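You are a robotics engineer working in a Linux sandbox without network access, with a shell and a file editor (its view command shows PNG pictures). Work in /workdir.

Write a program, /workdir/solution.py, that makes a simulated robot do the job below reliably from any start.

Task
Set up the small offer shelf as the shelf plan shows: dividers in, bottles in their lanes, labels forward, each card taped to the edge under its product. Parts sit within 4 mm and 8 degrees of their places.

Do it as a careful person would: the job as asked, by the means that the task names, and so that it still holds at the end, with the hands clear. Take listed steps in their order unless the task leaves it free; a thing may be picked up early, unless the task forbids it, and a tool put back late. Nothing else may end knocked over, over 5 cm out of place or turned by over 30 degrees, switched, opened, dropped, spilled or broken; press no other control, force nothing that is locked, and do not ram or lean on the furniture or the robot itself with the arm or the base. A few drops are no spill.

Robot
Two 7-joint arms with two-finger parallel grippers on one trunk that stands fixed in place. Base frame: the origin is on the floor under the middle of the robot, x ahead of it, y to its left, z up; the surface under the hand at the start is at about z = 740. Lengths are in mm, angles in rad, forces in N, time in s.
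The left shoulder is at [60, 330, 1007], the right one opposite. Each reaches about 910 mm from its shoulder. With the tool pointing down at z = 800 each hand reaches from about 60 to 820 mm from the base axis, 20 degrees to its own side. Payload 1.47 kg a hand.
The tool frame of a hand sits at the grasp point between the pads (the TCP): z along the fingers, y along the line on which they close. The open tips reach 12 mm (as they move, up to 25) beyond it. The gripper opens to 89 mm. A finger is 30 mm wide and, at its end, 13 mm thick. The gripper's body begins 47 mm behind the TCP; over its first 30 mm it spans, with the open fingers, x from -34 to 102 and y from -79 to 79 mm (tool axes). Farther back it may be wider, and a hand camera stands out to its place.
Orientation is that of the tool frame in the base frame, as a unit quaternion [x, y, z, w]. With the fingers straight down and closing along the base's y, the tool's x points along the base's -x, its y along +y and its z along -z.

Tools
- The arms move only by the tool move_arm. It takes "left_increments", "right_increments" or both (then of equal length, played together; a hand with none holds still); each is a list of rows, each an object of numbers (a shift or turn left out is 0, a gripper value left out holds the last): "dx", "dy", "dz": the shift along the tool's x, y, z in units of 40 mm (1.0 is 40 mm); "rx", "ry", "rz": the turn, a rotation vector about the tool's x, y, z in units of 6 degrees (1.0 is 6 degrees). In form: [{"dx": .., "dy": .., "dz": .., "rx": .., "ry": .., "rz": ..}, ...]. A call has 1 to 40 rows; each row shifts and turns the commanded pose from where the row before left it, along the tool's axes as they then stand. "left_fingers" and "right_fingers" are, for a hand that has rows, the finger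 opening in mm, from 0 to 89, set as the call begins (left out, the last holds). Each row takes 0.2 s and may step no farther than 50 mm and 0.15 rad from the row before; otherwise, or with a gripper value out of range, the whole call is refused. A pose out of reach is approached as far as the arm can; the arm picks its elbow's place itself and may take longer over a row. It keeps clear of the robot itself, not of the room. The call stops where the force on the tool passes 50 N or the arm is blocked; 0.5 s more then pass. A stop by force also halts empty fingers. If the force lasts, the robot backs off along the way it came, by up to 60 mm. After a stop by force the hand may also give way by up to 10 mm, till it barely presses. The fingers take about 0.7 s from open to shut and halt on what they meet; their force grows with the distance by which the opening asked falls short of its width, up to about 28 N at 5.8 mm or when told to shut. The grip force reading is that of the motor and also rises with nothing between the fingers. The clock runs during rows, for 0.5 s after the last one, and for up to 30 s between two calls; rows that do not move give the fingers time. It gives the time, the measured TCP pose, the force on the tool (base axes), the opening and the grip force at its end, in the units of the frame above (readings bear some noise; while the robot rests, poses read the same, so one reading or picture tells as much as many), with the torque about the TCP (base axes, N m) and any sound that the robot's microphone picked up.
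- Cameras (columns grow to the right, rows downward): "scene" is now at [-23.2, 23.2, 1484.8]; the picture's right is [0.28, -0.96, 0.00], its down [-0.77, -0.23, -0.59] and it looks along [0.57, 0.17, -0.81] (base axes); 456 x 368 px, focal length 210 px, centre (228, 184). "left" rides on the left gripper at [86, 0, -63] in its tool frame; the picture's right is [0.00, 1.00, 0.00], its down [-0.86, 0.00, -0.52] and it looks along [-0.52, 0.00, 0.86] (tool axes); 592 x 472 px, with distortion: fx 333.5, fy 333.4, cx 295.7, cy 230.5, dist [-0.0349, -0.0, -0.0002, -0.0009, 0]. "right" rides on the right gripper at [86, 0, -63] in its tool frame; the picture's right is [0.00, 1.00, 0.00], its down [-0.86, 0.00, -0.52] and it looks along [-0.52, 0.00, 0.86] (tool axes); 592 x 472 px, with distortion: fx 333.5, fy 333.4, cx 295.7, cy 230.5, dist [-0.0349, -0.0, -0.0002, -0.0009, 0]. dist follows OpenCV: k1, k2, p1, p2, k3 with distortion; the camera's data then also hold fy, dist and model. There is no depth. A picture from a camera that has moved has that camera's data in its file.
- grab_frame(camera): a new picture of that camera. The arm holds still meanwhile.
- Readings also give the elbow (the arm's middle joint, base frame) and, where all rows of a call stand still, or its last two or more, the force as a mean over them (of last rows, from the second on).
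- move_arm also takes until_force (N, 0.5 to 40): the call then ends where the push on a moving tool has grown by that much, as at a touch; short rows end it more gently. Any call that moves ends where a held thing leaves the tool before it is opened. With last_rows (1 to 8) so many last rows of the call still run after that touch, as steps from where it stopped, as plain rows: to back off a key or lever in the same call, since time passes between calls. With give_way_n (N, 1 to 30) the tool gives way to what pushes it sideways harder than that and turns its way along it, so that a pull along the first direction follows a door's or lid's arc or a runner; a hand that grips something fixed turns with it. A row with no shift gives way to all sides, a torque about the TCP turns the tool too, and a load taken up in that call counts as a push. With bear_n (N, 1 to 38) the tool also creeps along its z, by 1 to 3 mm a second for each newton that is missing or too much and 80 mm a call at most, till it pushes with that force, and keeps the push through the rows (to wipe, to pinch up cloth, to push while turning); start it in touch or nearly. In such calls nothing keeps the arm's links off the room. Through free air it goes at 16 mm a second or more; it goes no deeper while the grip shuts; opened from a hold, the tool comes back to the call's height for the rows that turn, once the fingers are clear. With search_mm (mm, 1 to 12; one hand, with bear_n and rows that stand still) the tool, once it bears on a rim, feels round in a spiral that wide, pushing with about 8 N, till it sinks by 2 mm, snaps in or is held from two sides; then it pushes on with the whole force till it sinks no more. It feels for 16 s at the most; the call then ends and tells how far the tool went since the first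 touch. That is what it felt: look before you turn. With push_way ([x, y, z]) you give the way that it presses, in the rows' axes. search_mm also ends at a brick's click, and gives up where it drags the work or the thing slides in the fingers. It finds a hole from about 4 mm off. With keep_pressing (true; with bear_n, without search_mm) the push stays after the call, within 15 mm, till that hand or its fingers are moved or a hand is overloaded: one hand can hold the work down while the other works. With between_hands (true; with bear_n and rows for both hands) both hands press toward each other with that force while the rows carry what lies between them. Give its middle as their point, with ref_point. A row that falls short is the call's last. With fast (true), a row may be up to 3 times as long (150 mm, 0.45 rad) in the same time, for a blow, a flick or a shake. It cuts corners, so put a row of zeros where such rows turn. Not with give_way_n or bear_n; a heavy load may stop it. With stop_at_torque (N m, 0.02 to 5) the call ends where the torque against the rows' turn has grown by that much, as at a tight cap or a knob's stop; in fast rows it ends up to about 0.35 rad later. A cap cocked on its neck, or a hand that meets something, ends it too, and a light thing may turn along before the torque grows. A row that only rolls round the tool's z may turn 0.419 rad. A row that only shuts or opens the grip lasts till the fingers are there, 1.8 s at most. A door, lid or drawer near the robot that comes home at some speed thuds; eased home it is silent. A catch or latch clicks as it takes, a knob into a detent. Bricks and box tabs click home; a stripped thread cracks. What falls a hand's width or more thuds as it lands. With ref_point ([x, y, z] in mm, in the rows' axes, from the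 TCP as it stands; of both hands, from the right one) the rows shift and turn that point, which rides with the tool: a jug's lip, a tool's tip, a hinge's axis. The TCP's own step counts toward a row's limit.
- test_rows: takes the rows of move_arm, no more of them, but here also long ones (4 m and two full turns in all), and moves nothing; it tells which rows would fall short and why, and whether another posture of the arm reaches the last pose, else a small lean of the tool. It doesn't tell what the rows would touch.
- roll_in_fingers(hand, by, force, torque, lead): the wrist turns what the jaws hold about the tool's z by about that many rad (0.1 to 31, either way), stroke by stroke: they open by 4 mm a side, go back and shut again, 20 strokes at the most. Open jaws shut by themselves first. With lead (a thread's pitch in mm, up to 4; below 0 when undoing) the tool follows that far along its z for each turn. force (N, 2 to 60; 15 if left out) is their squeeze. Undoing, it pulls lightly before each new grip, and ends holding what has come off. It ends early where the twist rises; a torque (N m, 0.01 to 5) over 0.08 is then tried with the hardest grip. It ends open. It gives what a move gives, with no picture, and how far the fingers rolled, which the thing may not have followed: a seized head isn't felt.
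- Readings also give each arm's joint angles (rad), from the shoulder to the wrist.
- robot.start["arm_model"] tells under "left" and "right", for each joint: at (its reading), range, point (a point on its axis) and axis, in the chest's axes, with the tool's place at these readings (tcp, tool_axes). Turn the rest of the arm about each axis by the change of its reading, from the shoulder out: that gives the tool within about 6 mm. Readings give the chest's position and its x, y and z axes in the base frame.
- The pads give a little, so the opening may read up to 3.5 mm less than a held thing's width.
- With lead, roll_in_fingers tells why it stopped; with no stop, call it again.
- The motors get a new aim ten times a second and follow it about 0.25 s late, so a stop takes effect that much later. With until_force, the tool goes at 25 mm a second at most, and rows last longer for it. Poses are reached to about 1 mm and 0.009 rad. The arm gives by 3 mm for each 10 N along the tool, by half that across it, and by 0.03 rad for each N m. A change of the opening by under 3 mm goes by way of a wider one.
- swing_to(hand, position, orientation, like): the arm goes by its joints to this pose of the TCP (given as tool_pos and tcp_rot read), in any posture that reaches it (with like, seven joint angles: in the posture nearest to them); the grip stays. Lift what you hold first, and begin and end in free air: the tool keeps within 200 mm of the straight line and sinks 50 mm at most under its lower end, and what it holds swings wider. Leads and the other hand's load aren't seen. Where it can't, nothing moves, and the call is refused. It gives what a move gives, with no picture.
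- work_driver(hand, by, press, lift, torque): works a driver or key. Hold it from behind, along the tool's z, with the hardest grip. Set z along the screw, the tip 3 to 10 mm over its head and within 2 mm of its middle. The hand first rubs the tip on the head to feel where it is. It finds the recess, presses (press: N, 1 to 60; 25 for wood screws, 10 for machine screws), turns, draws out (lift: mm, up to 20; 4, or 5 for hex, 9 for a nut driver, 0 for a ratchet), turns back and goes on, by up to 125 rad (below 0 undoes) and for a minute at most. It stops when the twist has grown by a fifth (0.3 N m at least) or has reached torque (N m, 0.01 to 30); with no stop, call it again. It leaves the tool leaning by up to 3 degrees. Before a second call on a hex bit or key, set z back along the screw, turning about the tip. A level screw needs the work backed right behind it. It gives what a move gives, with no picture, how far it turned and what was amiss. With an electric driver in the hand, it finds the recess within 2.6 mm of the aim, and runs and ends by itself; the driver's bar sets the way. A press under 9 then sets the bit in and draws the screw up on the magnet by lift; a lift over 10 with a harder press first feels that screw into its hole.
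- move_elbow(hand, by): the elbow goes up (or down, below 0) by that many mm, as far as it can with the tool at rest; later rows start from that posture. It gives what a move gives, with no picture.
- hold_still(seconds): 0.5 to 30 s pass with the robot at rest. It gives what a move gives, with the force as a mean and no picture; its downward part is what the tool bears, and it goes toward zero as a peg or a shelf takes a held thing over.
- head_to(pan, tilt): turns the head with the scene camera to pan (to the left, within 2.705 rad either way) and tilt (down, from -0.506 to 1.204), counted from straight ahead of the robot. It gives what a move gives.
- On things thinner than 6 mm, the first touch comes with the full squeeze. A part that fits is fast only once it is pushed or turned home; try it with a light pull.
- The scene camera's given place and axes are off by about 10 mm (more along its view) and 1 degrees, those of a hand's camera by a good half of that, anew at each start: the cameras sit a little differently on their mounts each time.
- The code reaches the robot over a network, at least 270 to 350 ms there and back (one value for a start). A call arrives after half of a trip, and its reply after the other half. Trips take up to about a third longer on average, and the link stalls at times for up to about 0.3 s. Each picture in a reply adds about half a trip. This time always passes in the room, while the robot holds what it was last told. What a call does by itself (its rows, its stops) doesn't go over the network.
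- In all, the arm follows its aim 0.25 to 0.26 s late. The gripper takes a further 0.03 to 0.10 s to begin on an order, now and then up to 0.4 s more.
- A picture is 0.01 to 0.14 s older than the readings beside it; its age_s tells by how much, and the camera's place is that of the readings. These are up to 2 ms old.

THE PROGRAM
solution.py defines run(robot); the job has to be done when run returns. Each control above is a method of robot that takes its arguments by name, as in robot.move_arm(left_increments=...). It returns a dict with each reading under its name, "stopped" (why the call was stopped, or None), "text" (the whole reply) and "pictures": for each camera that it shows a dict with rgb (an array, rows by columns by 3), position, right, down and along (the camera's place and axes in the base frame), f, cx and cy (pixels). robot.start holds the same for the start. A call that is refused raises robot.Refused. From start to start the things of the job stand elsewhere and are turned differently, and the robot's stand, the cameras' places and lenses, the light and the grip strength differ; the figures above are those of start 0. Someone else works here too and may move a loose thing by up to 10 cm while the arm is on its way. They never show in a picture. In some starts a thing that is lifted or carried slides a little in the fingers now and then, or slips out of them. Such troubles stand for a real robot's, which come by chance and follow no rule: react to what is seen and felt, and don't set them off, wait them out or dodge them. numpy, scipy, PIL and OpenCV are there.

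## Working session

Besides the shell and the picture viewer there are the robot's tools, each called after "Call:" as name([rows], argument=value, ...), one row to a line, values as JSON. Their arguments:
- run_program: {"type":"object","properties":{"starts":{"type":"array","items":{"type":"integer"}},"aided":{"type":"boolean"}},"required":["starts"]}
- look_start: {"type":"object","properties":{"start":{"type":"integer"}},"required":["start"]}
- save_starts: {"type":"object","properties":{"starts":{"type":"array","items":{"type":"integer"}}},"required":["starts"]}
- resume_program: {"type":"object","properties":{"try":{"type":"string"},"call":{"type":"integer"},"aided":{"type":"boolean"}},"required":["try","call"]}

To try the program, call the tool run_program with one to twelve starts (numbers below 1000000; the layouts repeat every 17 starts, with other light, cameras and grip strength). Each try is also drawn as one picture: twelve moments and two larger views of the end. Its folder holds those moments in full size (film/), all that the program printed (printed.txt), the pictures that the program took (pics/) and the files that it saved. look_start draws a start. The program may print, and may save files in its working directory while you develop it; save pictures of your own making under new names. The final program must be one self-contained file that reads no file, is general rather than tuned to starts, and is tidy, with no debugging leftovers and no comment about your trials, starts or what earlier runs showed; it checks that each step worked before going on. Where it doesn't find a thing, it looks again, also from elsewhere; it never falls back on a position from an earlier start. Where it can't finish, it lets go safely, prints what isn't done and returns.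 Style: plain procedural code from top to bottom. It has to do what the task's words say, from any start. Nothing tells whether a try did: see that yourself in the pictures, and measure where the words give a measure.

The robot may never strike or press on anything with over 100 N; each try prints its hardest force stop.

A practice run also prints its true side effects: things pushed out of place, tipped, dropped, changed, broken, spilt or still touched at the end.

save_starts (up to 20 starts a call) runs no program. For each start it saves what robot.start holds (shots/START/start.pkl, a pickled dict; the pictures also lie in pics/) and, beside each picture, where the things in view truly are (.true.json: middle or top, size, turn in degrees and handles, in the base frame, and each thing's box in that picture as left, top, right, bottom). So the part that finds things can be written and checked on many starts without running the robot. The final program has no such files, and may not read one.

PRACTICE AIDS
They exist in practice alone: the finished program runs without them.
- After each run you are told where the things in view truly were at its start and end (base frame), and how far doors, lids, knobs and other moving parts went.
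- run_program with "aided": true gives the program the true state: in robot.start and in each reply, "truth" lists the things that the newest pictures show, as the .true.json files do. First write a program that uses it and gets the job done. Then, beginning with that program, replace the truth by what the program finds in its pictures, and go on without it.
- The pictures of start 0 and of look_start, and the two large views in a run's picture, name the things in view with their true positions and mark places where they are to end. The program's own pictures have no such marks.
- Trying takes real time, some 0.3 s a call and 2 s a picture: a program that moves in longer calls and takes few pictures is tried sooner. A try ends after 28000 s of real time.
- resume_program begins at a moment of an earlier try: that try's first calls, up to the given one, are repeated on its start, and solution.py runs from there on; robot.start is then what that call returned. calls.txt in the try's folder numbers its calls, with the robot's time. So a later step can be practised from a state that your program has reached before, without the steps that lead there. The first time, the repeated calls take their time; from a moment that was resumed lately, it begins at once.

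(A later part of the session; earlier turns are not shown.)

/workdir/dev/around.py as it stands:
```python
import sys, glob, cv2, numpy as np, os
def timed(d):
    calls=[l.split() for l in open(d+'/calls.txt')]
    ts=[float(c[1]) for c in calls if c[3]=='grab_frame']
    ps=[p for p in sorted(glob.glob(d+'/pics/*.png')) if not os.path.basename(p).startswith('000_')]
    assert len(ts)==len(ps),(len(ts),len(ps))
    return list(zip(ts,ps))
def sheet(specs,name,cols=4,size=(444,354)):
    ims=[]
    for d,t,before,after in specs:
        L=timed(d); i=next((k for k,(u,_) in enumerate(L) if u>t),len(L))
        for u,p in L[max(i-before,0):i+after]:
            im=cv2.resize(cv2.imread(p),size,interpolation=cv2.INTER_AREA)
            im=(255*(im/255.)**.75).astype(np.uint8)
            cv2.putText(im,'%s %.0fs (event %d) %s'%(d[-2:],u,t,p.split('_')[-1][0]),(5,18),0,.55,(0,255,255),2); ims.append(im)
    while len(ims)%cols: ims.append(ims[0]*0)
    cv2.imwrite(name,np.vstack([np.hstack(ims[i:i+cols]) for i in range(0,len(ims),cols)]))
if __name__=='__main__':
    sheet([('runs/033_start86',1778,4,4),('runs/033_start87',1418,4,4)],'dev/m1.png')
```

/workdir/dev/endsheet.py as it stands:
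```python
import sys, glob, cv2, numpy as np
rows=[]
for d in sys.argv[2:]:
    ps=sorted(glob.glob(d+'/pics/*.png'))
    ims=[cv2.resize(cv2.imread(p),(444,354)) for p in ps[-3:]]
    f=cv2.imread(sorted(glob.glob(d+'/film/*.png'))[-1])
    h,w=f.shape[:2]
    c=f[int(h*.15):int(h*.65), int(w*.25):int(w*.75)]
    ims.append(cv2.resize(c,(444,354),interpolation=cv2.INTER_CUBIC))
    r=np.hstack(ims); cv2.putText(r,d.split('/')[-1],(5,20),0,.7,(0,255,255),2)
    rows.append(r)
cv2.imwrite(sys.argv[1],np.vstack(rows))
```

Call:
run_program(starts=[88,89,90,91,92,93])

```text
start 88: the program ran to its end; ended at 1889 s after 623 calls; force stops 0; side effects: none; picture: runs/037_start88/film.png
truly, at the start (base frame, mm): shelf divider middle [424.0, -273.0, 775.0], turned -9.0 degrees; shelf divider middle [473.0, -281.0, 775.0], turned -9.0 degrees; shelf divider middle [523.0, -288.0, 775.0], turned -9.0 degrees; shelf divider middle [572.0, -296.0, 775.0], turned -9.0 degrees; shelf divider middle [621.0, -304.0, 775.0], turned -9.0 degrees; small floor wash bottle middle [622.0, 159.0, 816.0], turned 12.0 degrees; small floor wash bottle middle [785.0, 373.0, 816.0], turned -17.0 degrees; small surface cleaner bottle middle [656.0, 319.0, 816.0], turned -124.0 degrees; small surface cleaner bottle middle [551.0, 474.0, 816.0], turned -66.0 degrees; small bath cleaner bottle middle [477.0, 413.0, 816.0], turned 66.0 degrees; small bath cleaner bottle middle [386.0, 387.0, 816.0], turned 94.0 degrees; small toilet gel bottle middle [328.0, 471.0, 816.0], turned -12.0 degrees; small toilet gel bottle middle [363.0, 219.0, 816.0], turned 46.0 degrees; floor wash card middle [266.0, 22.0, 778.0], turned -88.0 degrees; surface cleaner card middle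 [260.0, 246.0, 778.0], turned -88.0 degrees; bath cleaner card middle [269.0, -90.0, 778.0], turned -88.0 degrees
truly, at the end (base frame, mm): shelf divider middle [498.0, 308.0, 860.0], turned 90.0 degrees; shelf divider middle [498.0, 92.0, 860.0], turned -90.0 degrees; shelf divider middle [500.0, -16.0, 860.0], turned -90.0 degrees; shelf divider middle [499.0, -126.0, 861.0], turned 90.0 degrees; shelf divider middle [499.0, 200.0, 860.0], turned 90.0 degrees; small floor wash bottle middle [543.0, 253.0, 921.0], turned -89.0 degrees; small floor wash bottle middle [498.0, 254.0, 921.0], turned -91.0 degrees; small surface cleaner bottle middle [542.0, 145.0, 921.0], turned -91.0 degrees; small surface cleaner bottle middle [498.0, 146.0, 921.0], turned -91.0 degrees; small bath cleaner bottle middle [498.0, 38.0, 921.0], turned -91.0 degrees; small bath cleaner bottle middle [543.0, 37.0, 921.0], turned -91.0 degrees; small toilet gel bottle middle [499.0, -71.0, 921.0], turned -91.0 degrees; small toilet gel bottle middle [543.0, -71.0, 921.0], turned -90.0 degrees; floor wash card middle [420.0, 255.0, 819.0], turned -90.0 degrees; surface cleaner card middle [420.0, 144.0, 819.0], turned -90.0 degrees; bath cleaner card middle [420.0, 37.0, 819.0], turned -90.0 degrees
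906 s: a move was stopped: stopped in row 16 (left hand): the held thing left the tool; the commanded pose is now the measured one
The shelf is set up.

start 89: the program ran to its end; ended at 1879 s after 589 calls; force stops 0; side effects: none; picture: runs/037_start89/film.png
truly, at the start (base frame, mm): shelf divider middle [508.0, -390.0, 775.0], turned 5.0 degrees; shelf divider middle [558.0, -385.0, 775.0], turned 5.0 degrees; shelf divider middle [607.0, -380.0, 775.0], turned 5.0 degrees; shelf divider middle [657.0, -376.0, 775.0], turned 5.0 degrees; shelf divider middle [707.0, -371.0, 775.0], turned 5.0 degrees; small floor wash bottle middle [584.0, 305.0, 816.0], turned -96.0 degrees; small floor wash bottle middle [547.0, 408.0, 816.0], turned 169.0 degrees; small surface cleaner bottle middle [798.0, 199.0, 816.0], turned 13.0 degrees; small surface cleaner bottle middle [881.0, 236.0, 816.0], turned -125.0 degrees; small bath cleaner bottle middle [539.0, 104.0, 816.0], turned -28.0 degrees; small bath cleaner bottle middle [511.0, 330.0, 816.0], turned 108.0 degrees; small toilet gel bottle middle [427.0, 313.0, 816.0], turned 35.0 degrees; small toilet gel bottle middle [870.0, 351.0, 816.0], turned -64.0 degrees; floor wash card middle [454.0, -61.0, 778.0], turned -91.0 degrees; surface cleaner card middle [460.0, 163.0, 778.0], turned -91.0 degrees; bath cleaner card middle [451.0, -173.0, 778.0], turned -91.0 degrees
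truly, at the end (base frame, mm): shelf divider middle [648.0, -224.0, 860.0], turned -90.0 degrees; shelf divider middle [648.0, -116.0, 860.0], turned -90.0 degrees; shelf divider middle [649.0, -8.0, 860.0], turned -90.0 degrees; shelf divider middle [648.0, 208.0, 860.0], turned -90.0 degrees; shelf divider middle [649.0, 100.0, 860.0], turned -90.0 degrees; small floor wash bottle middle [693.0, 154.0, 921.0], turned -91.0 degrees; small floor wash bottle middle [647.0, 154.0, 921.0], turned -90.0 degrees; small surface cleaner bottle middle [691.0, 47.0, 921.0], turned -89.0 degrees; small surface cleaner bottle middle [646.0, 45.0, 921.0], turned -91.0 degrees; small bath cleaner bottle middle [691.0, -63.0, 921.0], turned -90.0 degrees; small bath cleaner bottle middle [647.0, -63.0, 921.0], turned -90.0 degrees; small toilet gel bottle middle [690.0, -170.0, 921.0], turned -90.0 degrees; small toilet gel bottle middle [645.0, -172.0, 921.0], turned -90.0 degrees; floor wash card middle [570.0, 153.0, 820.0], turned -90.0 degrees; surface cleaner card middle [570.0, 45.0, 820.0], turned -90.0 degrees; bath cleaner card middle [569.0, -62.0, 819.0], turned -90.0 degrees
1012 s: no way is found to move the bath cleaner bottle
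The shelf is set up.

start 90: the program ran to its end; ended at 1830 s after 633 calls; force stops 0; side effects: none; picture: runs/037_start90/film.png
truly, at the start (base frame, mm): shelf divider middle [328.0, -411.0, 775.0], turned -15.0 degrees; shelf divider middle [377.0, -424.0, 775.0], turned -15.0 degrees; shelf divider middle [425.0, -438.0, 775.0], turned -15.0 degrees; shelf divider middle [473.0, -451.0, 775.0], turned -15.0 degrees; shelf divider middle [521.0, -464.0, 775.0], turned -15.0 degrees; small floor wash bottle middle [370.0, 228.0, 816.0], turned -5.0 degrees; small floor wash bottle middle [355.0, -15.0, 816.0], turned -104.0 degrees; small surface cleaner bottle middle [472.0, 280.0, 816.0], turned 130.0 degrees; small surface cleaner bottle middle [618.0, -52.0, 816.0], turned -111.0 degrees; small bath cleaner bottle middle [662.0, 231.0, 816.0], turned 18.0 degrees; small bath cleaner bottle middle [275.0, 257.0, 816.0], turned 102.0 degrees; small toilet gel bottle middle [324.0, 334.0, 816.0], turned 8.0 degrees; small toilet gel bottle middle [528.0, 355.0, 816.0], turned -15.0 degrees; floor wash card middle [267.0, -124.0, 778.0], turned -90.0 degrees; surface cleaner card middle [268.0, 100.0, 778.0], turned -90.0 degrees; bath cleaner card middle [266.0, -236.0, 778.0], turned -90.0 degrees
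truly, at the end (base frame, mm): shelf divider middle [498.0, -274.0, 860.0], turned -90.0 degrees; shelf divider middle [498.0, -166.0, 860.0], turned -90.0 degrees; shelf divider middle [499.0, -58.0, 860.0], turned -90.0 degrees; shelf divider middle [498.0, 158.0, 860.0], turned 90.0 degrees; shelf divider middle [498.0, 50.0, 860.0], turned -90.0 degrees; small floor wash bottle middle [496.0, 104.0, 921.0], turned -90.0 degrees; small floor wash bottle middle [541.0, 103.0, 921.0], turned -90.0 degrees; small surface cleaner bottle middle [496.0, -4.0, 921.0], turned -90.0 degrees; small surface cleaner bottle middle [542.0, -5.0, 921.0], turned -90.0 degrees; small bath cleaner bottle middle [542.0, -112.0, 921.0], turned -91.0 degrees; small bath cleaner bottle middle [497.0, -112.0, 921.0], turned -90.0 degrees; small toilet gel bottle middle [498.0, -221.0, 921.0], turned -91.0 degrees; small toilet gel bottle middle [541.0, -221.0, 921.0], turned -90.0 degrees; floor wash card middle [419.0, 102.0, 819.0], turned -90.0 degrees; surface cleaner card middle [420.0, -6.0, 819.0], turned -90.0 degrees; bath cleaner card middle [420.0, -113.0, 818.0], turned -90.0 degrees
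1684 s: the bath cleaner card has stuck to a finger
The shelf is set up.

start 91: the program ran to its end; ended at 1861 s after 636 calls; force stops 0; side effects: none; picture: runs/037_start91/film.png
truly, at the start (base frame, mm): shelf divider middle [470.0, -372.0, 775.0], turned 17.0 degrees; shelf divider middle [518.0, -357.0, 775.0], turned 17.0 degrees; shelf divider middle [566.0, -343.0, 775.0], turned 17.0 degrees; shelf divider middle [614.0, -328.0, 775.0], turned 17.0 degrees; shelf divider middle [661.0, -313.0, 775.0], turned 17.0 degrees; small floor wash bottle middle [451.0, -108.0, 816.0], turned -91.0 degrees; small floor wash bottle middle [791.0, 323.0, 816.0], turned 40.0 degrees; small surface cleaner bottle middle [326.0, 389.0, 816.0], turned 67.0 degrees; small surface cleaner bottle middle [652.0, 54.0, 816.0], turned 14.0 degrees; small bath cleaner bottle middle [654.0, 346.0, 816.0], turned -110.0 degrees; small bath cleaner bottle middle [429.0, 170.0, 816.0], turned 153.0 degrees; small toilet gel bottle middle [419.0, 291.0, 816.0], turned 139.0 degrees; small toilet gel bottle middle [499.0, 322.0, 816.0], turned -112.0 degrees; floor wash card middle [338.0, -118.0, 778.0], turned -89.0 degrees; surface cleaner card middle [335.0, 106.0, 778.0], turned -89.0 degrees; bath cleaner card middle [339.0, -230.0, 778.0], turned -89.0 degrees
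truly, at the end (base frame, mm): shelf divider middle [548.0, -224.0, 860.0], turned 90.0 degrees; shelf divider middle [548.0, -116.0, 860.0], turned -90.0 degrees; shelf divider middle [547.0, 208.0, 860.0], turned 90.0 degrees; shelf divider middle [549.0, 101.0, 860.0], turned 90.0 degrees; shelf divider middle [549.0, -8.0, 860.0], turned 90.0 degrees; small floor wash bottle middle [592.0, 155.0, 921.0], turned -90.0 degrees; small floor wash bottle middle [548.0, 155.0, 921.0], turned -89.0 degrees; small surface cleaner bottle middle [548.0, 46.0, 921.0], turned -89.0 degrees; small surface cleaner bottle middle [592.0, 47.0, 921.0], turned -92.0 degrees; small bath cleaner bottle middle [549.0, -62.0, 921.0], turned -90.0 degrees; small bath cleaner bottle middle [592.0, -63.0, 921.0], turned -90.0 degrees; small toilet gel bottle middle [592.0, -171.0, 921.0], turned -89.0 degrees; small toilet gel bottle middle [548.0, -171.0, 921.0], turned -90.0 degrees; floor wash card middle [469.0, 153.0, 819.0], turned -90.0 degrees; surface cleaner card middle [469.0, 46.0, 819.0], turned -90.0 degrees; bath cleaner card middle [470.0, -63.0, 819.0], turned -90.0 degrees
The shelf is set up.

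start 92: the program ran to its end; ended at 2037 s after 661 calls; force stops 0; side effects: none; picture: runs/037_start92/film.png
truly, at the start (base frame, mm): shelf divider middle [495.0, -381.0, 775.0], turned -11.0 degrees; shelf divider middle [544.0, -391.0, 775.0], turned -11.0 degrees; shelf divider middle [593.0, -401.0, 775.0], turned -11.0 degrees; shelf divider middle [642.0, -410.0, 775.0], turned -11.0 degrees; shelf divider middle [691.0, -420.0, 775.0], turned -11.0 degrees; small floor wash bottle middle [466.0, 37.0, 816.0], turned 112.0 degrees; small floor wash bottle middle [590.0, 255.0, 816.0], turned 31.0 degrees; small surface cleaner bottle middle [479.0, 340.0, 816.0], turned -50.0 degrees; small surface cleaner bottle middle [709.0, -21.0, 816.0], turned -36.0 degrees; small bath cleaner bottle middle [820.0, 235.0, 816.0], turned 81.0 degrees; small bath cleaner bottle middle [441.0, 258.0, 816.0], turned -101.0 degrees; small toilet gel bottle middle [366.0, 229.0, 816.0], turned -122.0 degrees; small toilet gel bottle middle [484.0, 120.0, 816.0], turned 91.0 degrees; floor wash card middle [388.0, -171.0, 778.0], turned -93.0 degrees; surface cleaner card middle [400.0, 53.0, 778.0], turned -93.0 degrees; bath cleaner card middle [382.0, -282.0, 778.0], turned -93.0 degrees
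truly, at the end (base frame, mm): shelf divider middle [599.0, -274.0, 860.0], turned 90.0 degrees; shelf divider middle [598.0, -166.0, 860.0], turned -90.0 degrees; shelf divider middle [598.0, 50.0, 860.0], turned 90.0 degrees; shelf divider middle [598.0, -58.0, 860.0], turned 90.0 degrees; shelf divider middle [598.0, 158.0, 860.0], turned 90.0 degrees; small floor wash bottle middle [640.0, 103.0, 921.0], turned -91.0 degrees; small floor wash bottle middle [597.0, 103.0, 921.0], turned -91.0 degrees; small surface cleaner bottle middle [598.0, -5.0, 921.0], turned -90.0 degrees; small surface cleaner bottle middle [641.0, -4.0, 921.0], turned -90.0 degrees; small bath cleaner bottle middle [599.0, -114.0, 921.0], turned -90.0 degrees; small bath cleaner bottle middle [642.0, -112.0, 921.0], turned -89.0 degrees; small toilet gel bottle middle [598.0, -221.0, 921.0], turned -90.0 degrees; small toilet gel bottle middle [642.0, -221.0, 921.0], turned -91.0 degrees; floor wash card middle [519.0, 105.0, 819.0], turned -90.0 degrees; surface cleaner card middle [520.0, -4.0, 819.0], turned -90.0 degrees; bath cleaner card middle [520.0, -112.0, 820.0], turned -90.0 degrees
985 s: no way is found to move the bath cleaner bottle
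The shelf is set up.

start 93: the program ran to its end; ended at 4276 s after 1193 calls; force stops 0; side effects: offer card multi is still touched; picture: runs/037_start93/film.png
truly, at the start (base frame, mm): shelf divider middle [490.0, -492.0, 775.0], turned -3.0 degrees; shelf divider middle [540.0, -495.0, 775.0], turned -3.0 degrees; shelf divider middle [590.0, -498.0, 775.0], turned -3.0 degrees; shelf divider middle [640.0, -501.0, 775.0], turned -3.0 degrees; shelf divider middle [690.0, -504.0, 775.0], turned -3.0 degrees; small floor wash bottle middle [577.0, 263.0, 816.0], turned -180.0 degrees; small floor wash bottle middle [600.0, 194.0, 816.0], turned 87.0 degrees; small surface cleaner bottle middle [721.0, 300.0, 816.0], turned 26.0 degrees; small surface cleaner bottle middle [402.0, 251.0, 816.0], turned -80.0 degrees; small bath cleaner bottle middle [845.0, 171.0, 816.0], turned -166.0 degrees; small bath cleaner bottle middle [698.0, 72.0, 817.0], turned -25.0 degrees; small toilet gel bottle middle [461.0, 116.0, 816.0], turned 158.0 degrees; small toilet gel bottle middle [694.0, 220.0, 816.0], turned -85.0 degrees; floor wash card middle [471.0, -223.0, 778.0], turned -98.0 degrees; surface cleaner card middle [502.0, -1.0, 778.0], turned -98.0 degrees; bath cleaner card middle [456.0, -334.0, 778.0], turned -98.0 degrees
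truly, at the end (base frame, mm): shelf divider middle [599.0, -324.0, 860.0], turned -90.0 degrees; shelf divider middle [599.0, -215.0, 860.0], turned 90.0 degrees; shelf divider middle [599.0, -108.0, 860.0], turned -90.0 degrees; shelf divider middle [598.0, 108.0, 860.0], turned -90.0 degrees; shelf divider middle [598.0, 0.0, 860.0], turned 90.0 degrees; small floor wash bottle middle [596.0, 54.0, 921.0], turned -89.0 degrees; small floor wash bottle middle [643.0, 53.0, 921.0], turned -90.0 degrees; small surface cleaner bottle middle [597.0, -55.0, 921.0], turned -89.0 degrees; small surface cleaner bottle middle [640.0, -54.0, 921.0], turned -91.0 degrees; small bath cleaner bottle middle [598.0, -164.0, 921.0], turned -90.0 degrees; small bath cleaner bottle middle [642.0, -161.0, 921.0], turned -90.0 degrees; small toilet gel bottle middle [642.0, -269.0, 921.0], turned -89.0 degrees; small toilet gel bottle middle [598.0, -270.0, 921.0], turned -91.0 degrees; floor wash card middle [519.0, 54.0, 820.0], turned -90.0 degrees; surface cleaner card middle [358.0, 561.0, 1078.0], turned -56.0 degrees; bath cleaner card middle [520.0, -162.0, 820.0], turned -90.0 degrees
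1358 s: the surface cleaner card is not between the fingers
1989 s: the surface cleaner card is not where it was
2466 s: the surface cleaner card is not where it was
2926 s: the surface cleaner card is not where it was
3209 s: no way is found to move the floor wash card
3215 s: the surface cleaner card is not where it was
3666 s: a move was stopped: stopped in row 2 (right hand): the force on the tool changed by as much as was asked; the commanded pose now lies on the row's line, as far along as the tool got
Not done: a surface cleaner card is not in its place.
```

```bash
cd /workdir; cp solution.py dev/solution_037.py; python3 - <<'EOF'
import sys; sys.path.insert(0,'dev')
from around import *
sheet([('runs/037_start93',1358,6,10)],'dev/m1.png')
EOF
awk '$2>1300 && $2<1420' runs/037_start93/calls.txt | tr '\n' ';'; sed -n '/^def face_grasps/,/^def odd_grasps/p' solution.py
```

```text
414 1300.3 s move_arm;415 1301.9 s move_arm;416 1304.3 s move_arm;417 1304.6 s grab_frame;418 1305.1 s grab_frame;419 1308.2 s move_arm;420 1310.5 s move_arm;421 1310.8 s grab_frame;422 1311.3 s grab_frame;423 1316.1 s move_arm;424 1318.9 s move_arm;425 1319.2 s grab_frame;426 1335.2 s move_arm;427 1336.9 s swing_to;428 1342.9 s move_arm;429 1343.2 s grab_frame;430 1348.6 s move_arm;431 1350.0 s move_arm;432 1351.8 s move_arm;433 1353.3 s move_arm;434 1355.9 s move_arm;435 1357.9 s move_arm;436 1359.4 s move_arm;437 1361.6 s move_arm;438 1364.0 s move_arm;439 1367.1 s move_arm;440 1367.4 s grab_frame;441 1371.3 s move_arm;442 1371.6 s grab_frame;443 1374.6 s move_arm;444 1374.9 s grab_frame;445 1379.8 s move_arm;446 1381.5 s swing_to;447 1389.1 s move_arm;448 1389.4 s grab_frame;449 1392.0 s move_arm;450 1392.3 s grab_frame;def face_grasps(offsets=(0,), leans=range(-40, 41, 10), depth=23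):
    """Grasps on a divider's faces over its top edge."""
    return [grasp_at(shift(0, y, 12 * abs(lean) - depth) @ turn(0, 0, spin) @ turn(0, lean, 0), 5,
                     abs(lean) / 2 + abs(y) / 100 + (23 - depth) / 20, play=12 + depth / 2)
            for y in offsets for spin in ACROSS for lean in np.radians(leans)]


def corner_grasps():
    """Grasps on a divider's faces over a top corner."""
    return [grasp_at(shift(0, end * 46, -12) @ turn(-end * lean, 0, 0) @ turn(0, 0, spin), 5, 1.2 - play / 40, play)
            for end in (-1, 1) for lean in np.radians((40, 55, 68)) for spin in ACROSS for play in (20.0, 12.0)]


def grasps(thing, many):
    """The usual ways to grip a thing, or many more for one that is hemmed in."""
    if thing.kind == "card":
        return [grasp_at(shift(0, y, 6.8) @ turn(0, 0, spin), 0.9,
                         (23 - play) / 20 + abs(y) / 30 - 4 * skew, play, skew=skew)
                for y in ((0, -15, 15, -24, 24, -32, 32) if many else (0,)) for play in (23.0, 11.0)
                for skew in (0, -0.08, -0.16, -0.25, -0.35)[:5 if many else 3] for spin in ACROSS]
    if thing.kind == "divider" and many:
        return face_grasps((0, -20, 20, -38, 38)) + face_grasps((0, -25, 25), (0, -15, 15), 3) + corner_grasps()
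    if thing.kind == "divider":
        return face_grasps()
    options = [grasp_at(shift(0, 0, 143 + 4 * abs(lean)) @ turn(0, 0, spin) @ turn(0, lean, 0) @ shift(x, 0, 0), 27,
                        abs(lean) / 2 + 0.15 * abs(np.sin(spin)) + abs(x) / 10, felt=3.0)
               for x in ((0, -6, 6) if many and stands(thing.pose) else (0,)) for spin in np.radians(range(0, 360, 15))
               for lean in np.radians((0, -10, -20, -30, -40, -48, 10, 20, 30))]
    if not stands(thing.pose):
        options += [grasp_at(upright(0, 0, z, spin) @ turn(0, lean, 0) @ shift(0, 0, 2 + 8.5 * abs(np.cos(lean))),
                             width, 0.3 + abs(z - 75) / 40 + (20 - play) / 20, play, felt=3.0)
                    for z in ((80, 55, 30, 100) if many else (80,)) for play in ((20.0, 11.0) if many else (20.0,))
                    for spin, width in ((0, 54), (np.pi, 54), (np.pi / 2, 36.6), (-np.pi / 2, 36.6))
                    for lean in np.radians((-35, -45, -55, -70, -90, -110, 35, 45, 55, 70, 90, 110))]
    return options


def odd_grasps(many):
```

View /workdir/dev/m1.png

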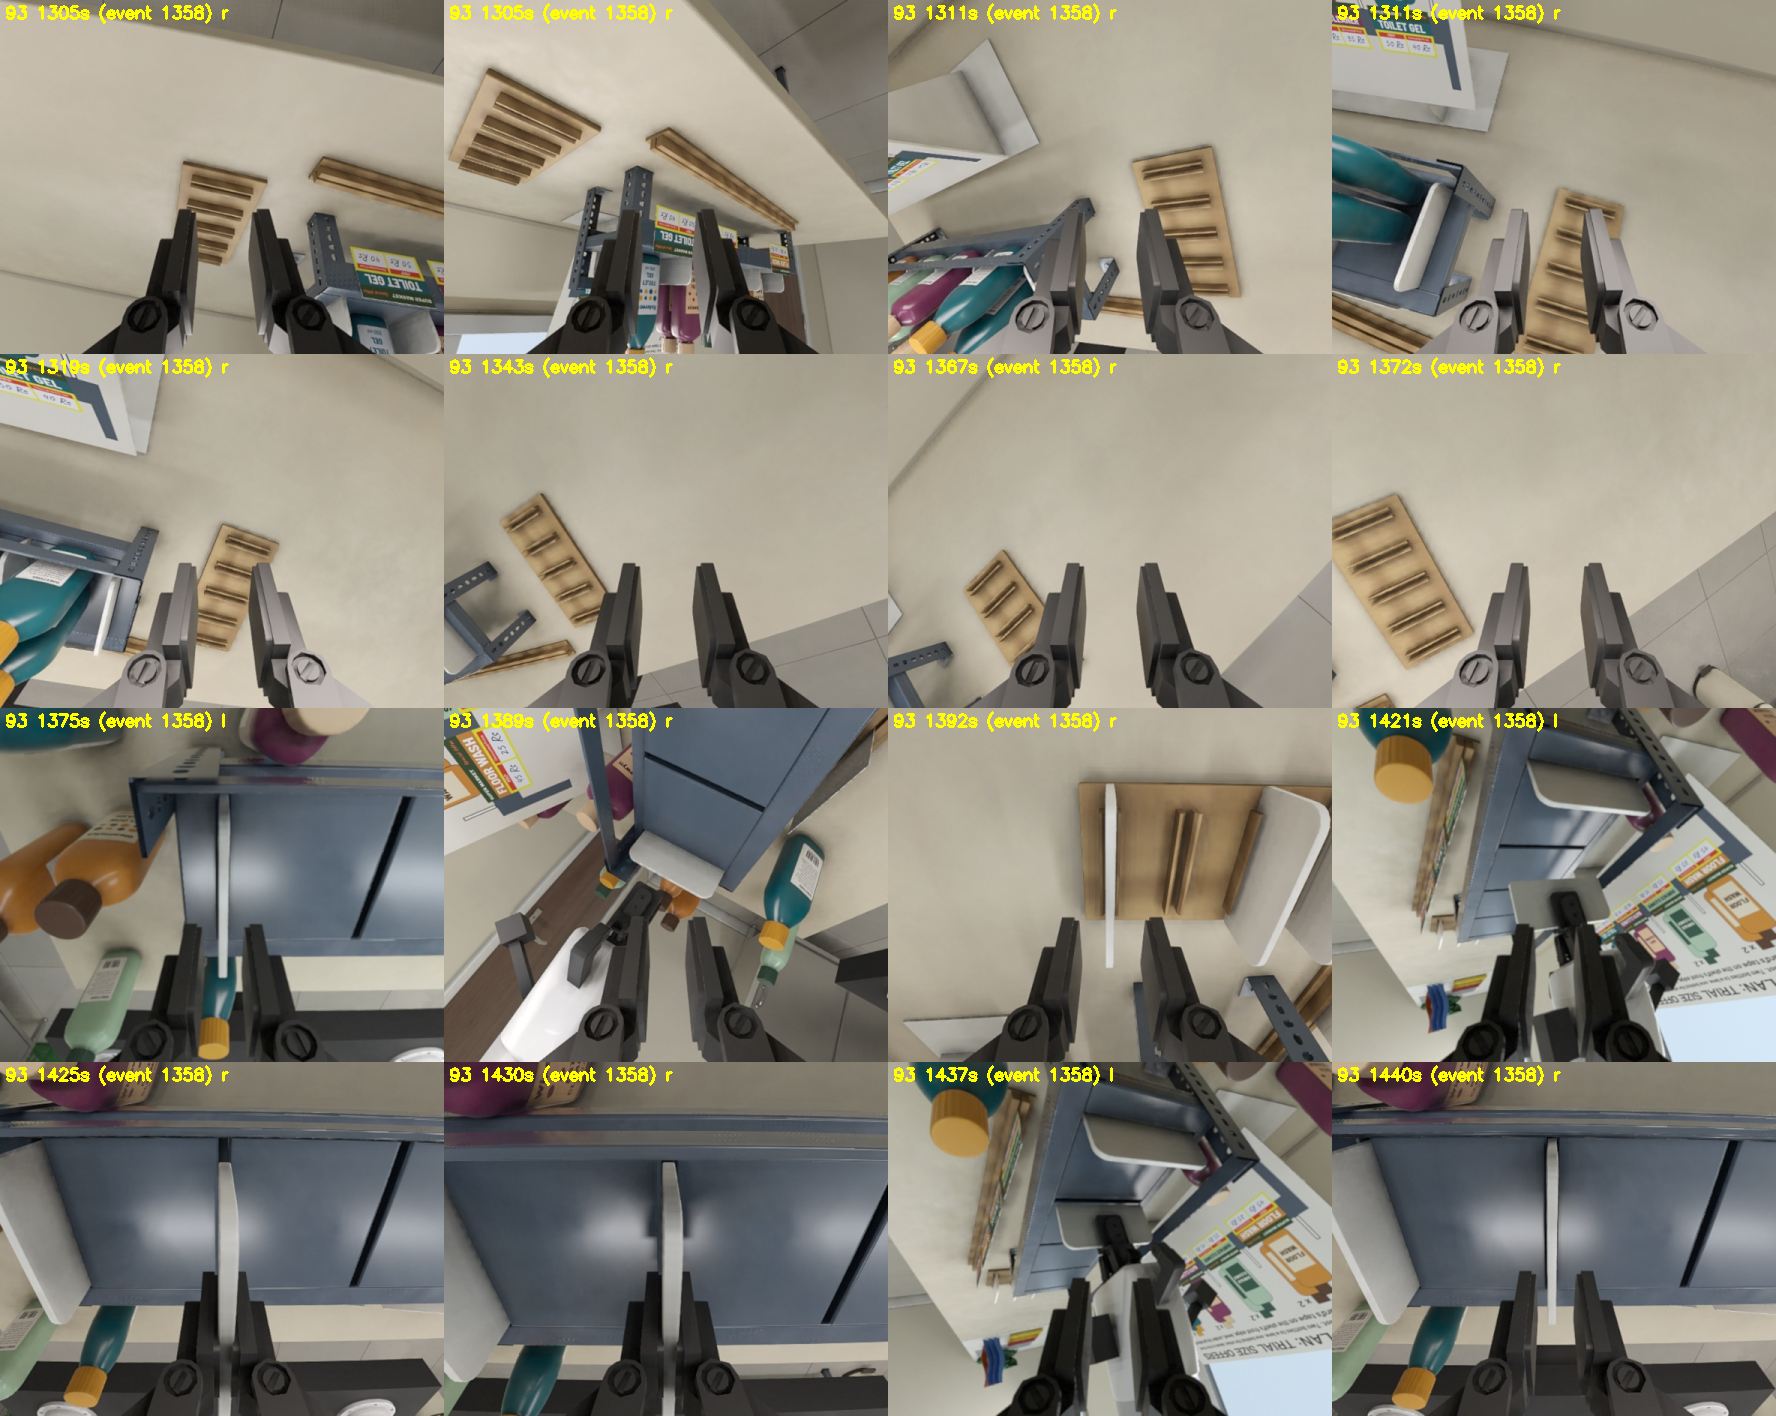

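```bash
cd /workdir; sed -i "s/sorted(glob.glob(d+'\/pics\/\*.png'))/sorted(glob.glob(d+'\/pics\/*.png'),key=lambda p:int(p.split('\/')[-1].split('_')[0]))/" dev/around.py dev/endsheet.py; python3 - <<'EOF'
import sys; sys.path.insert(0,'dev')
from around import *
sheet([('runs/037_start93',1358,4,8)],'dev/m1.png')
EOF
sed -n '/^def lose/,/^def survey_shelf/p' solution.py
```

```text
def lose(thing, near):
    thing.pose, thing.near, thing.views, thing.faced = None, near, [], False


def lost_things():
    return [thing for thing in world.things if thing.pose is None and thing.searches < 3]


def unseen_space():
    """The space in which the things whose places are unknown may stand."""
    height = 160 if any(thing.kind == "bottle" for thing in lost_things()) else 75
    return [box(np.eye(4), (180, -900, 0), (1200, 900, TABLE_Z + height)),
            box(world.shelf, (0, -DECK_HALF, 0), (DECK_DEPTH, DECK_HALF, height))]


def look_for_cards(spots):
    """Views from the front of cards that may stand on the table at these spots of the shelf's frame."""
    card = next(thing for thing in world.things if thing.kind == "card")
    views = [view_face(card, world.shelf @ shift(x, y, 70 - DECK_HEIGHT), 260.0) for x, y in spots]
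    return [view for view in views if view is not None]


def search(things):
    """Looks for things whose places are unknown: first where they were last, then all over the table."""
    near = apply(inverse(world.shelf), things[0].near)[:2]
    spots = sorted([(-90, 300), (220, 300), (-130, 0), (210, 0), (-90, -330), (200, -330), (50, -620)],
                   key=lambda spot: np.linalg.norm(near - spot))
    views, eyes = [], ((-170, 0, 230), (30, 110, 300), (30, -110, 300))
    try:
        for x, y in [near] + spots:
            things = [thing for thing in things if thing.pose is None]
            if not things:
                break
            world.unseen = unseen_space()
            for thing in things:
                thing.searches += 1 / 8
            new = look_round(x, y, apply(turn(0, 0, np.ceil(things[0].searches) - 1), eyes))
            if x < 0 and any(thing.kind == "card" for thing in things):
                new += look_for_cards([(x, y - 60), (x, y + 60)])
            if new:
                things += review(new)
                views = (views + new)[-9:]
                for thing in things:
                    locate(thing, views, anyhow=True)
    finally:
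        world.unseen = []


def survey_shelf():
```

View /workdir/dev/m1.png

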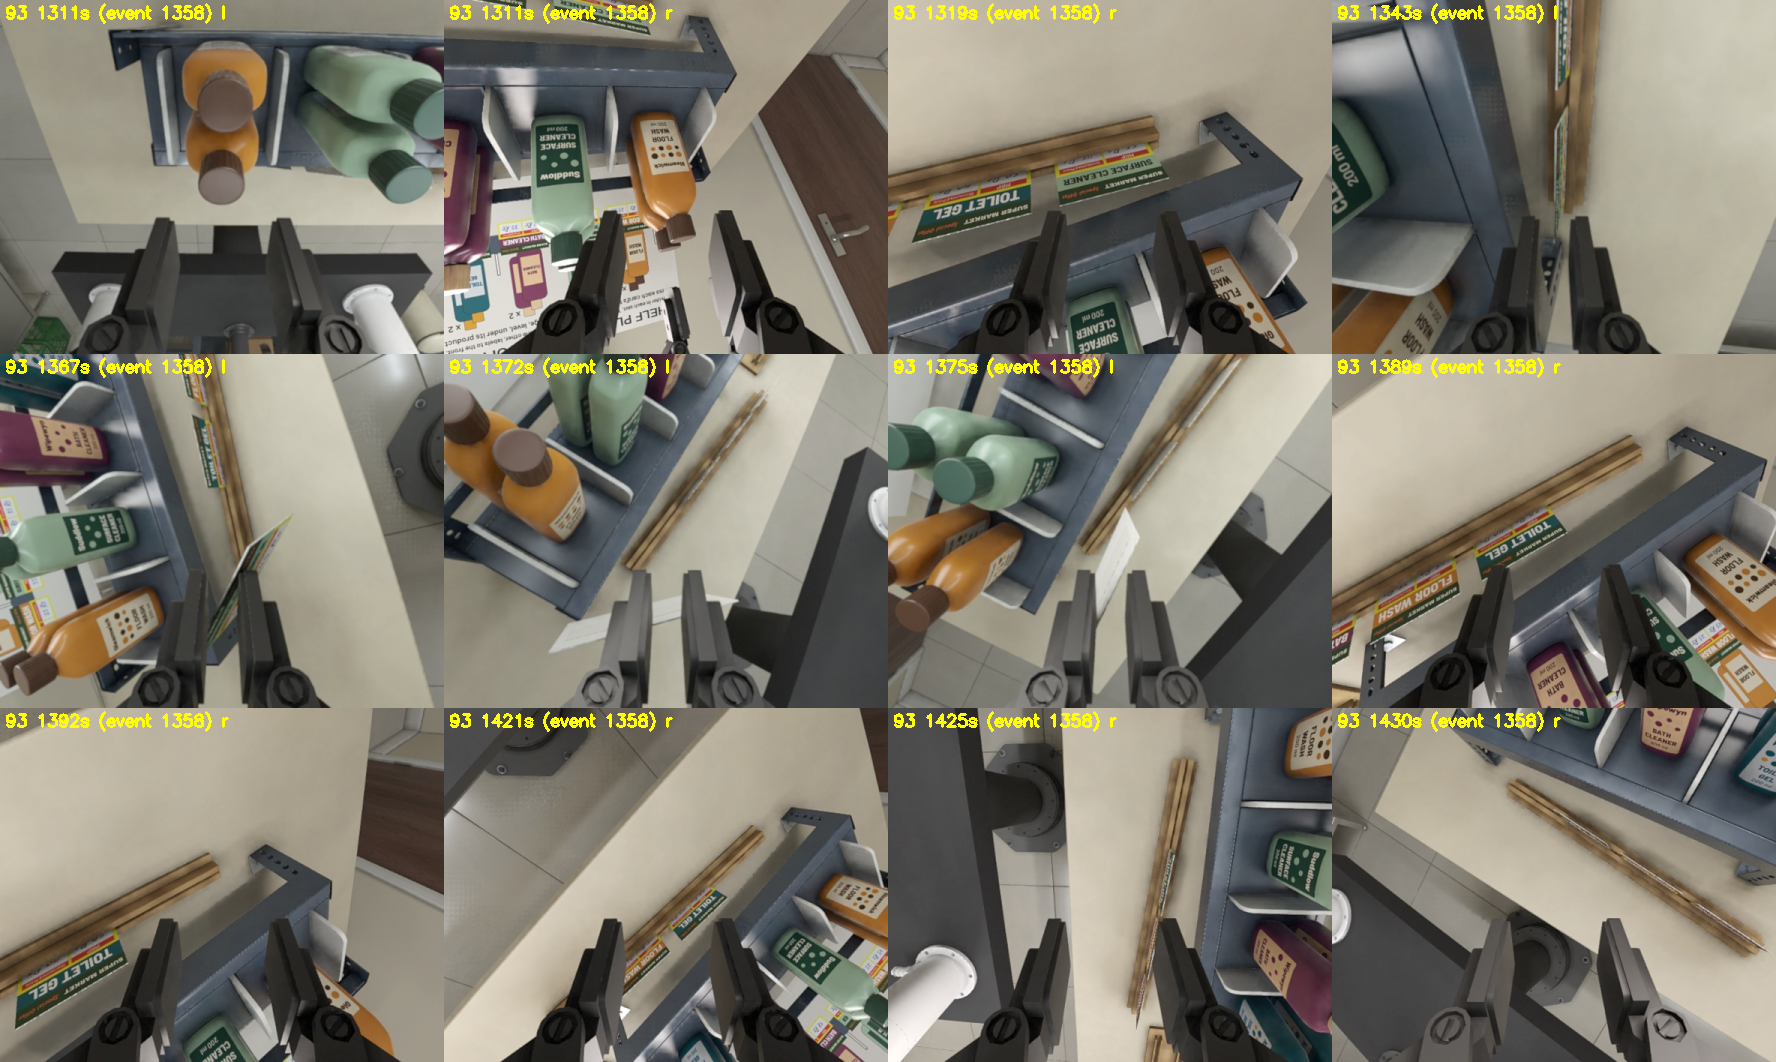

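```bash
cd /workdir; ps -eo pid,pcpu,pmem,etime,cmd --sort=-pcpu | head -5; cmp solution.py runs/037_start93/solution.py && echo same
```

```text
  PID %CPU %MEM     ELAPSED CMD
    1  0.7  0.3    13:30:37 /process_api --firecracker-init --addr 0.0.0.0:2024 --max-ws-buffer-size 32768 --block-local-connections --log-vsock-port 5002 --control-vsock-port 5001 --listen-vsock-port 2024 --tcp-readiness-only --auth-required
 6121  0.1  0.0       01:30 [kdamond.0]
 5923  0.0  0.0    02:26:49 [kworker/0:1-mm_percpu_wq]
same
```

Call:
run_program(starts=[94,95,96,97])

```text
start 94: the program ran to its end; ended at 1663 s after 577 calls; force stops 0; side effects: none; picture: runs/038_start94/film.png
truly, at the start (base frame, mm): shelf divider middle [375.0, -354.0, 775.0], turned -13.0 degrees; shelf divider middle [423.0, -365.0, 775.0], turned -13.0 degrees; shelf divider middle [472.0, -376.0, 775.0], turned -13.0 degrees; shelf divider middle [521.0, -387.0, 775.0], turned -13.0 degrees; shelf divider middle [570.0, -399.0, 775.0], turned -13.0 degrees; small floor wash bottle middle [611.0, 116.0, 816.0], turned -55.0 degrees; small floor wash bottle middle [502.0, 329.0, 816.0], turned 158.0 degrees; small surface cleaner bottle middle [578.0, 359.0, 816.0], turned -77.0 degrees; small surface cleaner bottle middle [396.0, 90.0, 816.0], turned -123.0 degrees; small bath cleaner bottle middle [685.0, 260.0, 816.0], turned 11.0 degrees; small bath cleaner bottle middle [319.0, 390.0, 816.0], turned -142.0 degrees; small toilet gel bottle middle [401.0, 331.0, 816.0], turned -155.0 degrees; small toilet gel bottle middle [362.0, 220.0, 816.0], turned -161.0 degrees; floor wash card middle [265.0, 29.0, 778.0], turned -91.0 degrees; surface cleaner card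 middle [269.0, 253.0, 778.0], turned -91.0 degrees; bath cleaner card middle [263.0, -83.0, 778.0], turned -91.0 degrees
truly, at the end (base frame, mm): shelf divider middle [498.0, -8.0, 860.0], turned 90.0 degrees; shelf divider middle [498.0, 100.0, 860.0], turned -90.0 degrees; shelf divider middle [499.0, -116.0, 860.0], turned 90.0 degrees; shelf divider middle [499.0, -224.0, 860.0], turned 90.0 degrees; shelf divider middle [498.0, 208.0, 860.0], turned 90.0 degrees; small floor wash bottle middle [541.0, 153.0, 921.0], turned -89.0 degrees; small floor wash bottle middle [498.0, 154.0, 921.0], turned -90.0 degrees; small surface cleaner bottle middle [497.0, 46.0, 921.0], turned -89.0 degrees; small surface cleaner bottle middle [541.0, 46.0, 921.0], turned -90.0 degrees; small bath cleaner bottle middle [544.0, -63.0, 921.0], turned -90.0 degrees; small bath cleaner bottle middle [498.0, -62.0, 921.0], turned -90.0 degrees; small toilet gel bottle middle [498.0, -170.0, 921.0], turned -90.0 degrees; small toilet gel bottle middle [542.0, -171.0, 921.0], turned -90.0 degrees; floor wash card middle [419.0, 154.0, 818.0], turned -90.0 degrees; surface cleaner card middle [419.0, 46.0, 820.0], turned -90.0 degrees; bath cleaner card middle [420.0, -62.0, 819.0], turned -90.0 degrees
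947 s: no way is found to move the surface cleaner bottle
The shelf is set up.

start 95: the program ran to its end; ended at 1678 s after 589 calls; force stops 0; side effects: none; picture: runs/038_start95/film.png
truly, at the start (base frame, mm): shelf divider middle [368.0, -472.0, 775.0], turned -22.0 degrees; shelf divider middle [414.0, -491.0, 775.0], turned -22.0 degrees; shelf divider middle [460.0, -510.0, 775.0], turned -22.0 degrees; shelf divider middle [507.0, -528.0, 775.0], turned -22.0 degrees; shelf divider middle [553.0, -547.0, 775.0], turned -22.0 degrees; small floor wash bottle middle [356.0, 236.0, 816.0], turned 76.0 degrees; small floor wash bottle middle [542.0, 258.0, 816.0], turned -162.0 degrees; small surface cleaner bottle middle [667.0, 58.0, 816.0], turned -72.0 degrees; small surface cleaner bottle middle [581.0, 164.0, 816.0], turned -107.0 degrees; small bath cleaner bottle middle [772.0, 232.0, 816.0], turned -139.0 degrees; small bath cleaner bottle middle [482.0, 174.0, 816.0], turned -70.0 degrees; small toilet gel bottle middle [360.0, 130.0, 816.0], turned -179.0 degrees; small toilet gel bottle middle [408.0, -40.0, 816.0], turned 114.0 degrees; floor wash card middle [323.0, -221.0, 778.0], turned -92.0 degrees; surface cleaner card middle [332.0, 3.0, 778.0], turned -92.0 degrees; bath cleaner card middle [319.0, -333.0, 778.0], turned -92.0 degrees
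truly, at the end (base frame, mm): shelf divider middle [549.0, -374.0, 860.0], turned -90.0 degrees; shelf divider middle [549.0, -266.0, 860.0], turned 90.0 degrees; shelf divider middle [549.0, -158.0, 860.0], turned 90.0 degrees; shelf divider middle [550.0, 58.0, 860.0], turned -90.0 degrees; shelf divider middle [550.0, -50.0, 860.0], turned -90.0 degrees; small floor wash bottle middle [547.0, 5.0, 921.0], turned -91.0 degrees; small floor wash bottle middle [591.0, 3.0, 921.0], turned -90.0 degrees; small surface cleaner bottle middle [592.0, -106.0, 921.0], turned -89.0 degrees; small surface cleaner bottle middle [547.0, -106.0, 921.0], turned -90.0 degrees; small bath cleaner bottle middle [549.0, -213.0, 921.0], turned -90.0 degrees; small bath cleaner bottle middle [592.0, -212.0, 921.0], turned -90.0 degrees; small toilet gel bottle middle [550.0, -321.0, 921.0], turned -91.0 degrees; small toilet gel bottle middle [592.0, -320.0, 921.0], turned -90.0 degrees; floor wash card middle [469.0, 4.0, 819.0], turned -90.0 degrees; surface cleaner card middle [470.0, -104.0, 819.0], turned -90.0 degrees; bath cleaner card middle [470.0, -212.0, 820.0], turned -90.0 degrees
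The shelf is set up.

start 96: the program ran to its end; ended at 2162 s after 696 calls; force stops 0; side effects: none; picture: runs/038_start96/film.png
truly, at the start (base frame, mm): shelf divider middle [469.0, -191.0, 775.0], turned -34.0 degrees; shelf divider middle [511.0, -219.0, 775.0], turned -34.0 degrees; shelf divider middle [552.0, -247.0, 775.0], turned -34.0 degrees; shelf divider middle [594.0, -274.0, 775.0], turned -34.0 degrees; shelf divider middle [636.0, -302.0, 775.0], turned -34.0 degrees; small floor wash bottle middle [625.0, 90.0, 816.0], turned -123.0 degrees; small floor wash bottle middle [583.0, 383.0, 816.0], turned 178.0 degrees; small surface cleaner bottle middle [404.0, 464.0, 816.0], turned 48.0 degrees; small bath cleaner bottle middle [380.0, 376.0, 816.0], turned 162.0 degrees; small bath cleaner bottle middle [377.0, 254.0, 816.0], turned 119.0 degrees; small toilet gel bottle middle [510.0, 421.0, 816.0], turned -105.0 degrees; small toilet gel bottle middle [628.0, 449.0, 816.0], turned -138.0 degrees; floor wash card middle [305.0, -77.0, 778.0], turned -94.0 degrees; surface cleaner card middle [319.0, 146.0, 778.0], turned -94.0 degrees; bath cleaner card middle [298.0, -189.0, 778.0], turned -94.0 degrees; toilet gel card middle [312.0, 34.0, 778.0], turned -94.0 degrees
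truly, at the end (base frame, mm): shelf divider middle [499.0, 308.0, 860.0], turned 90.0 degrees; shelf divider middle [501.0, -124.0, 860.0], turned 90.0 degrees; shelf divider middle [499.0, -16.0, 860.0], turned -90.0 degrees; shelf divider middle [498.0, 200.0, 860.0], turned -90.0 degrees; shelf divider middle [498.0, 92.0, 860.0], turned -90.0 degrees; small floor wash bottle middle [541.0, 253.0, 921.0], turned -90.0 degrees; small floor wash bottle middle [497.0, 254.0, 921.0], turned -91.0 degrees; small surface cleaner bottle middle [498.0, 147.0, 921.0], turned -90.0 degrees; small surface cleaner bottle middle [543.0, 146.0, 921.0], turned -90.0 degrees; small bath cleaner bottle middle [498.0, 37.0, 921.0], turned -91.0 degrees; small bath cleaner bottle middle [542.0, 37.0, 921.0], turned -90.0 degrees; small toilet gel bottle middle [542.0, -70.0, 921.0], turned -90.0 degrees; small toilet gel bottle middle [496.0, -69.0, 921.0], turned -89.0 degrees; floor wash card middle [419.0, 255.0, 820.0], turned -90.0 degrees; surface cleaner card middle [278.0, 54.0, 751.0], turned -93.0 degrees; bath cleaner card middle [419.0, 39.0, 819.0], turned -90.0 degrees
778 s: a move was stopped: stopped in row 7 (left hand): the held thing left the tool; the commanded pose is now the measured one
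1286 s: the surface cleaner card is not between the fingers
1981 s: the surface cleaner card is not where it was
2102 s: no way is found to move the surface cleaner card
2109 s: no way is found to move the surface cleaner card
2116 s: no way is found to move the surface cleaner card
Not done: a surface cleaner card is not in its place.

start 97: the program ran to its end; ended at 1830 s after 584 calls; force stops 0; side effects: none; picture: runs/038_start97/film.png
truly, at the start (base frame, mm): shelf divider middle [372.0, -362.0, 775.0], turned 8.0 degrees; shelf divider middle [421.0, -355.0, 775.0], turned 8.0 degrees; shelf divider middle [471.0, -348.0, 775.0], turned 8.0 degrees; shelf divider middle [520.0, -341.0, 775.0], turned 8.0 degrees; shelf divider middle [570.0, -334.0, 775.0], turned 8.0 degrees; small floor wash bottle middle [395.0, 113.0, 816.0], turned -91.0 degrees; small floor wash bottle middle [639.0, -14.0, 816.0], turned -166.0 degrees; small surface cleaner bottle middle [670.0, 266.0, 816.0], turned -129.0 degrees; small surface cleaner bottle middle [493.0, 271.0, 816.0], turned 13.0 degrees; small bath cleaner bottle middle [313.0, 296.0, 816.0], turned 138.0 degrees; small bath cleaner bottle middle [312.0, 412.0, 816.0], turned 141.0 degrees; small toilet gel bottle middle [603.0, 374.0, 816.0], turned 106.0 degrees; small toilet gel bottle middle [436.0, 375.0, 816.0], turned -28.0 degrees; floor wash card middle [325.0, -74.0, 778.0], turned -93.0 degrees; surface cleaner card middle [337.0, 150.0, 778.0], turned -93.0 degrees; bath cleaner card middle [319.0, -186.0, 778.0], turned -93.0 degrees
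truly, at the end (base frame, mm): shelf divider middle [498.0, -224.0, 860.0], turned -90.0 degrees; shelf divider middle [500.0, -116.0, 860.0], turned -90.0 degrees; shelf divider middle [498.0, -8.0, 860.0], turned 90.0 degrees; shelf divider middle [498.0, 208.0, 860.0], turned -90.0 degrees; shelf divider middle [499.0, 100.0, 860.0], turned 90.0 degrees; small floor wash bottle middle [498.0, 154.0, 921.0], turned -90.0 degrees; small floor wash bottle middle [542.0, 154.0, 921.0], turned -90.0 degrees; small surface cleaner bottle middle [498.0, 45.0, 921.0], turned -88.0 degrees; small surface cleaner bottle middle [541.0, 45.0, 921.0], turned -91.0 degrees; small bath cleaner bottle middle [543.0, -62.0, 921.0], turned -91.0 degrees; small bath cleaner bottle middle [497.0, -62.0, 921.0], turned -91.0 degrees; small toilet gel bottle middle [497.0, -170.0, 921.0], turned -90.0 degrees; small toilet gel bottle middle [542.0, -169.0, 921.0], turned -91.0 degrees; floor wash card middle [420.0, 153.0, 819.0], turned -90.0 degrees; surface cleaner card middle [420.0, 46.0, 820.0], turned -90.0 degrees; bath cleaner card middle [420.0, -62.0, 820.0], turned -90.0 degrees
The shelf is set up.
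```

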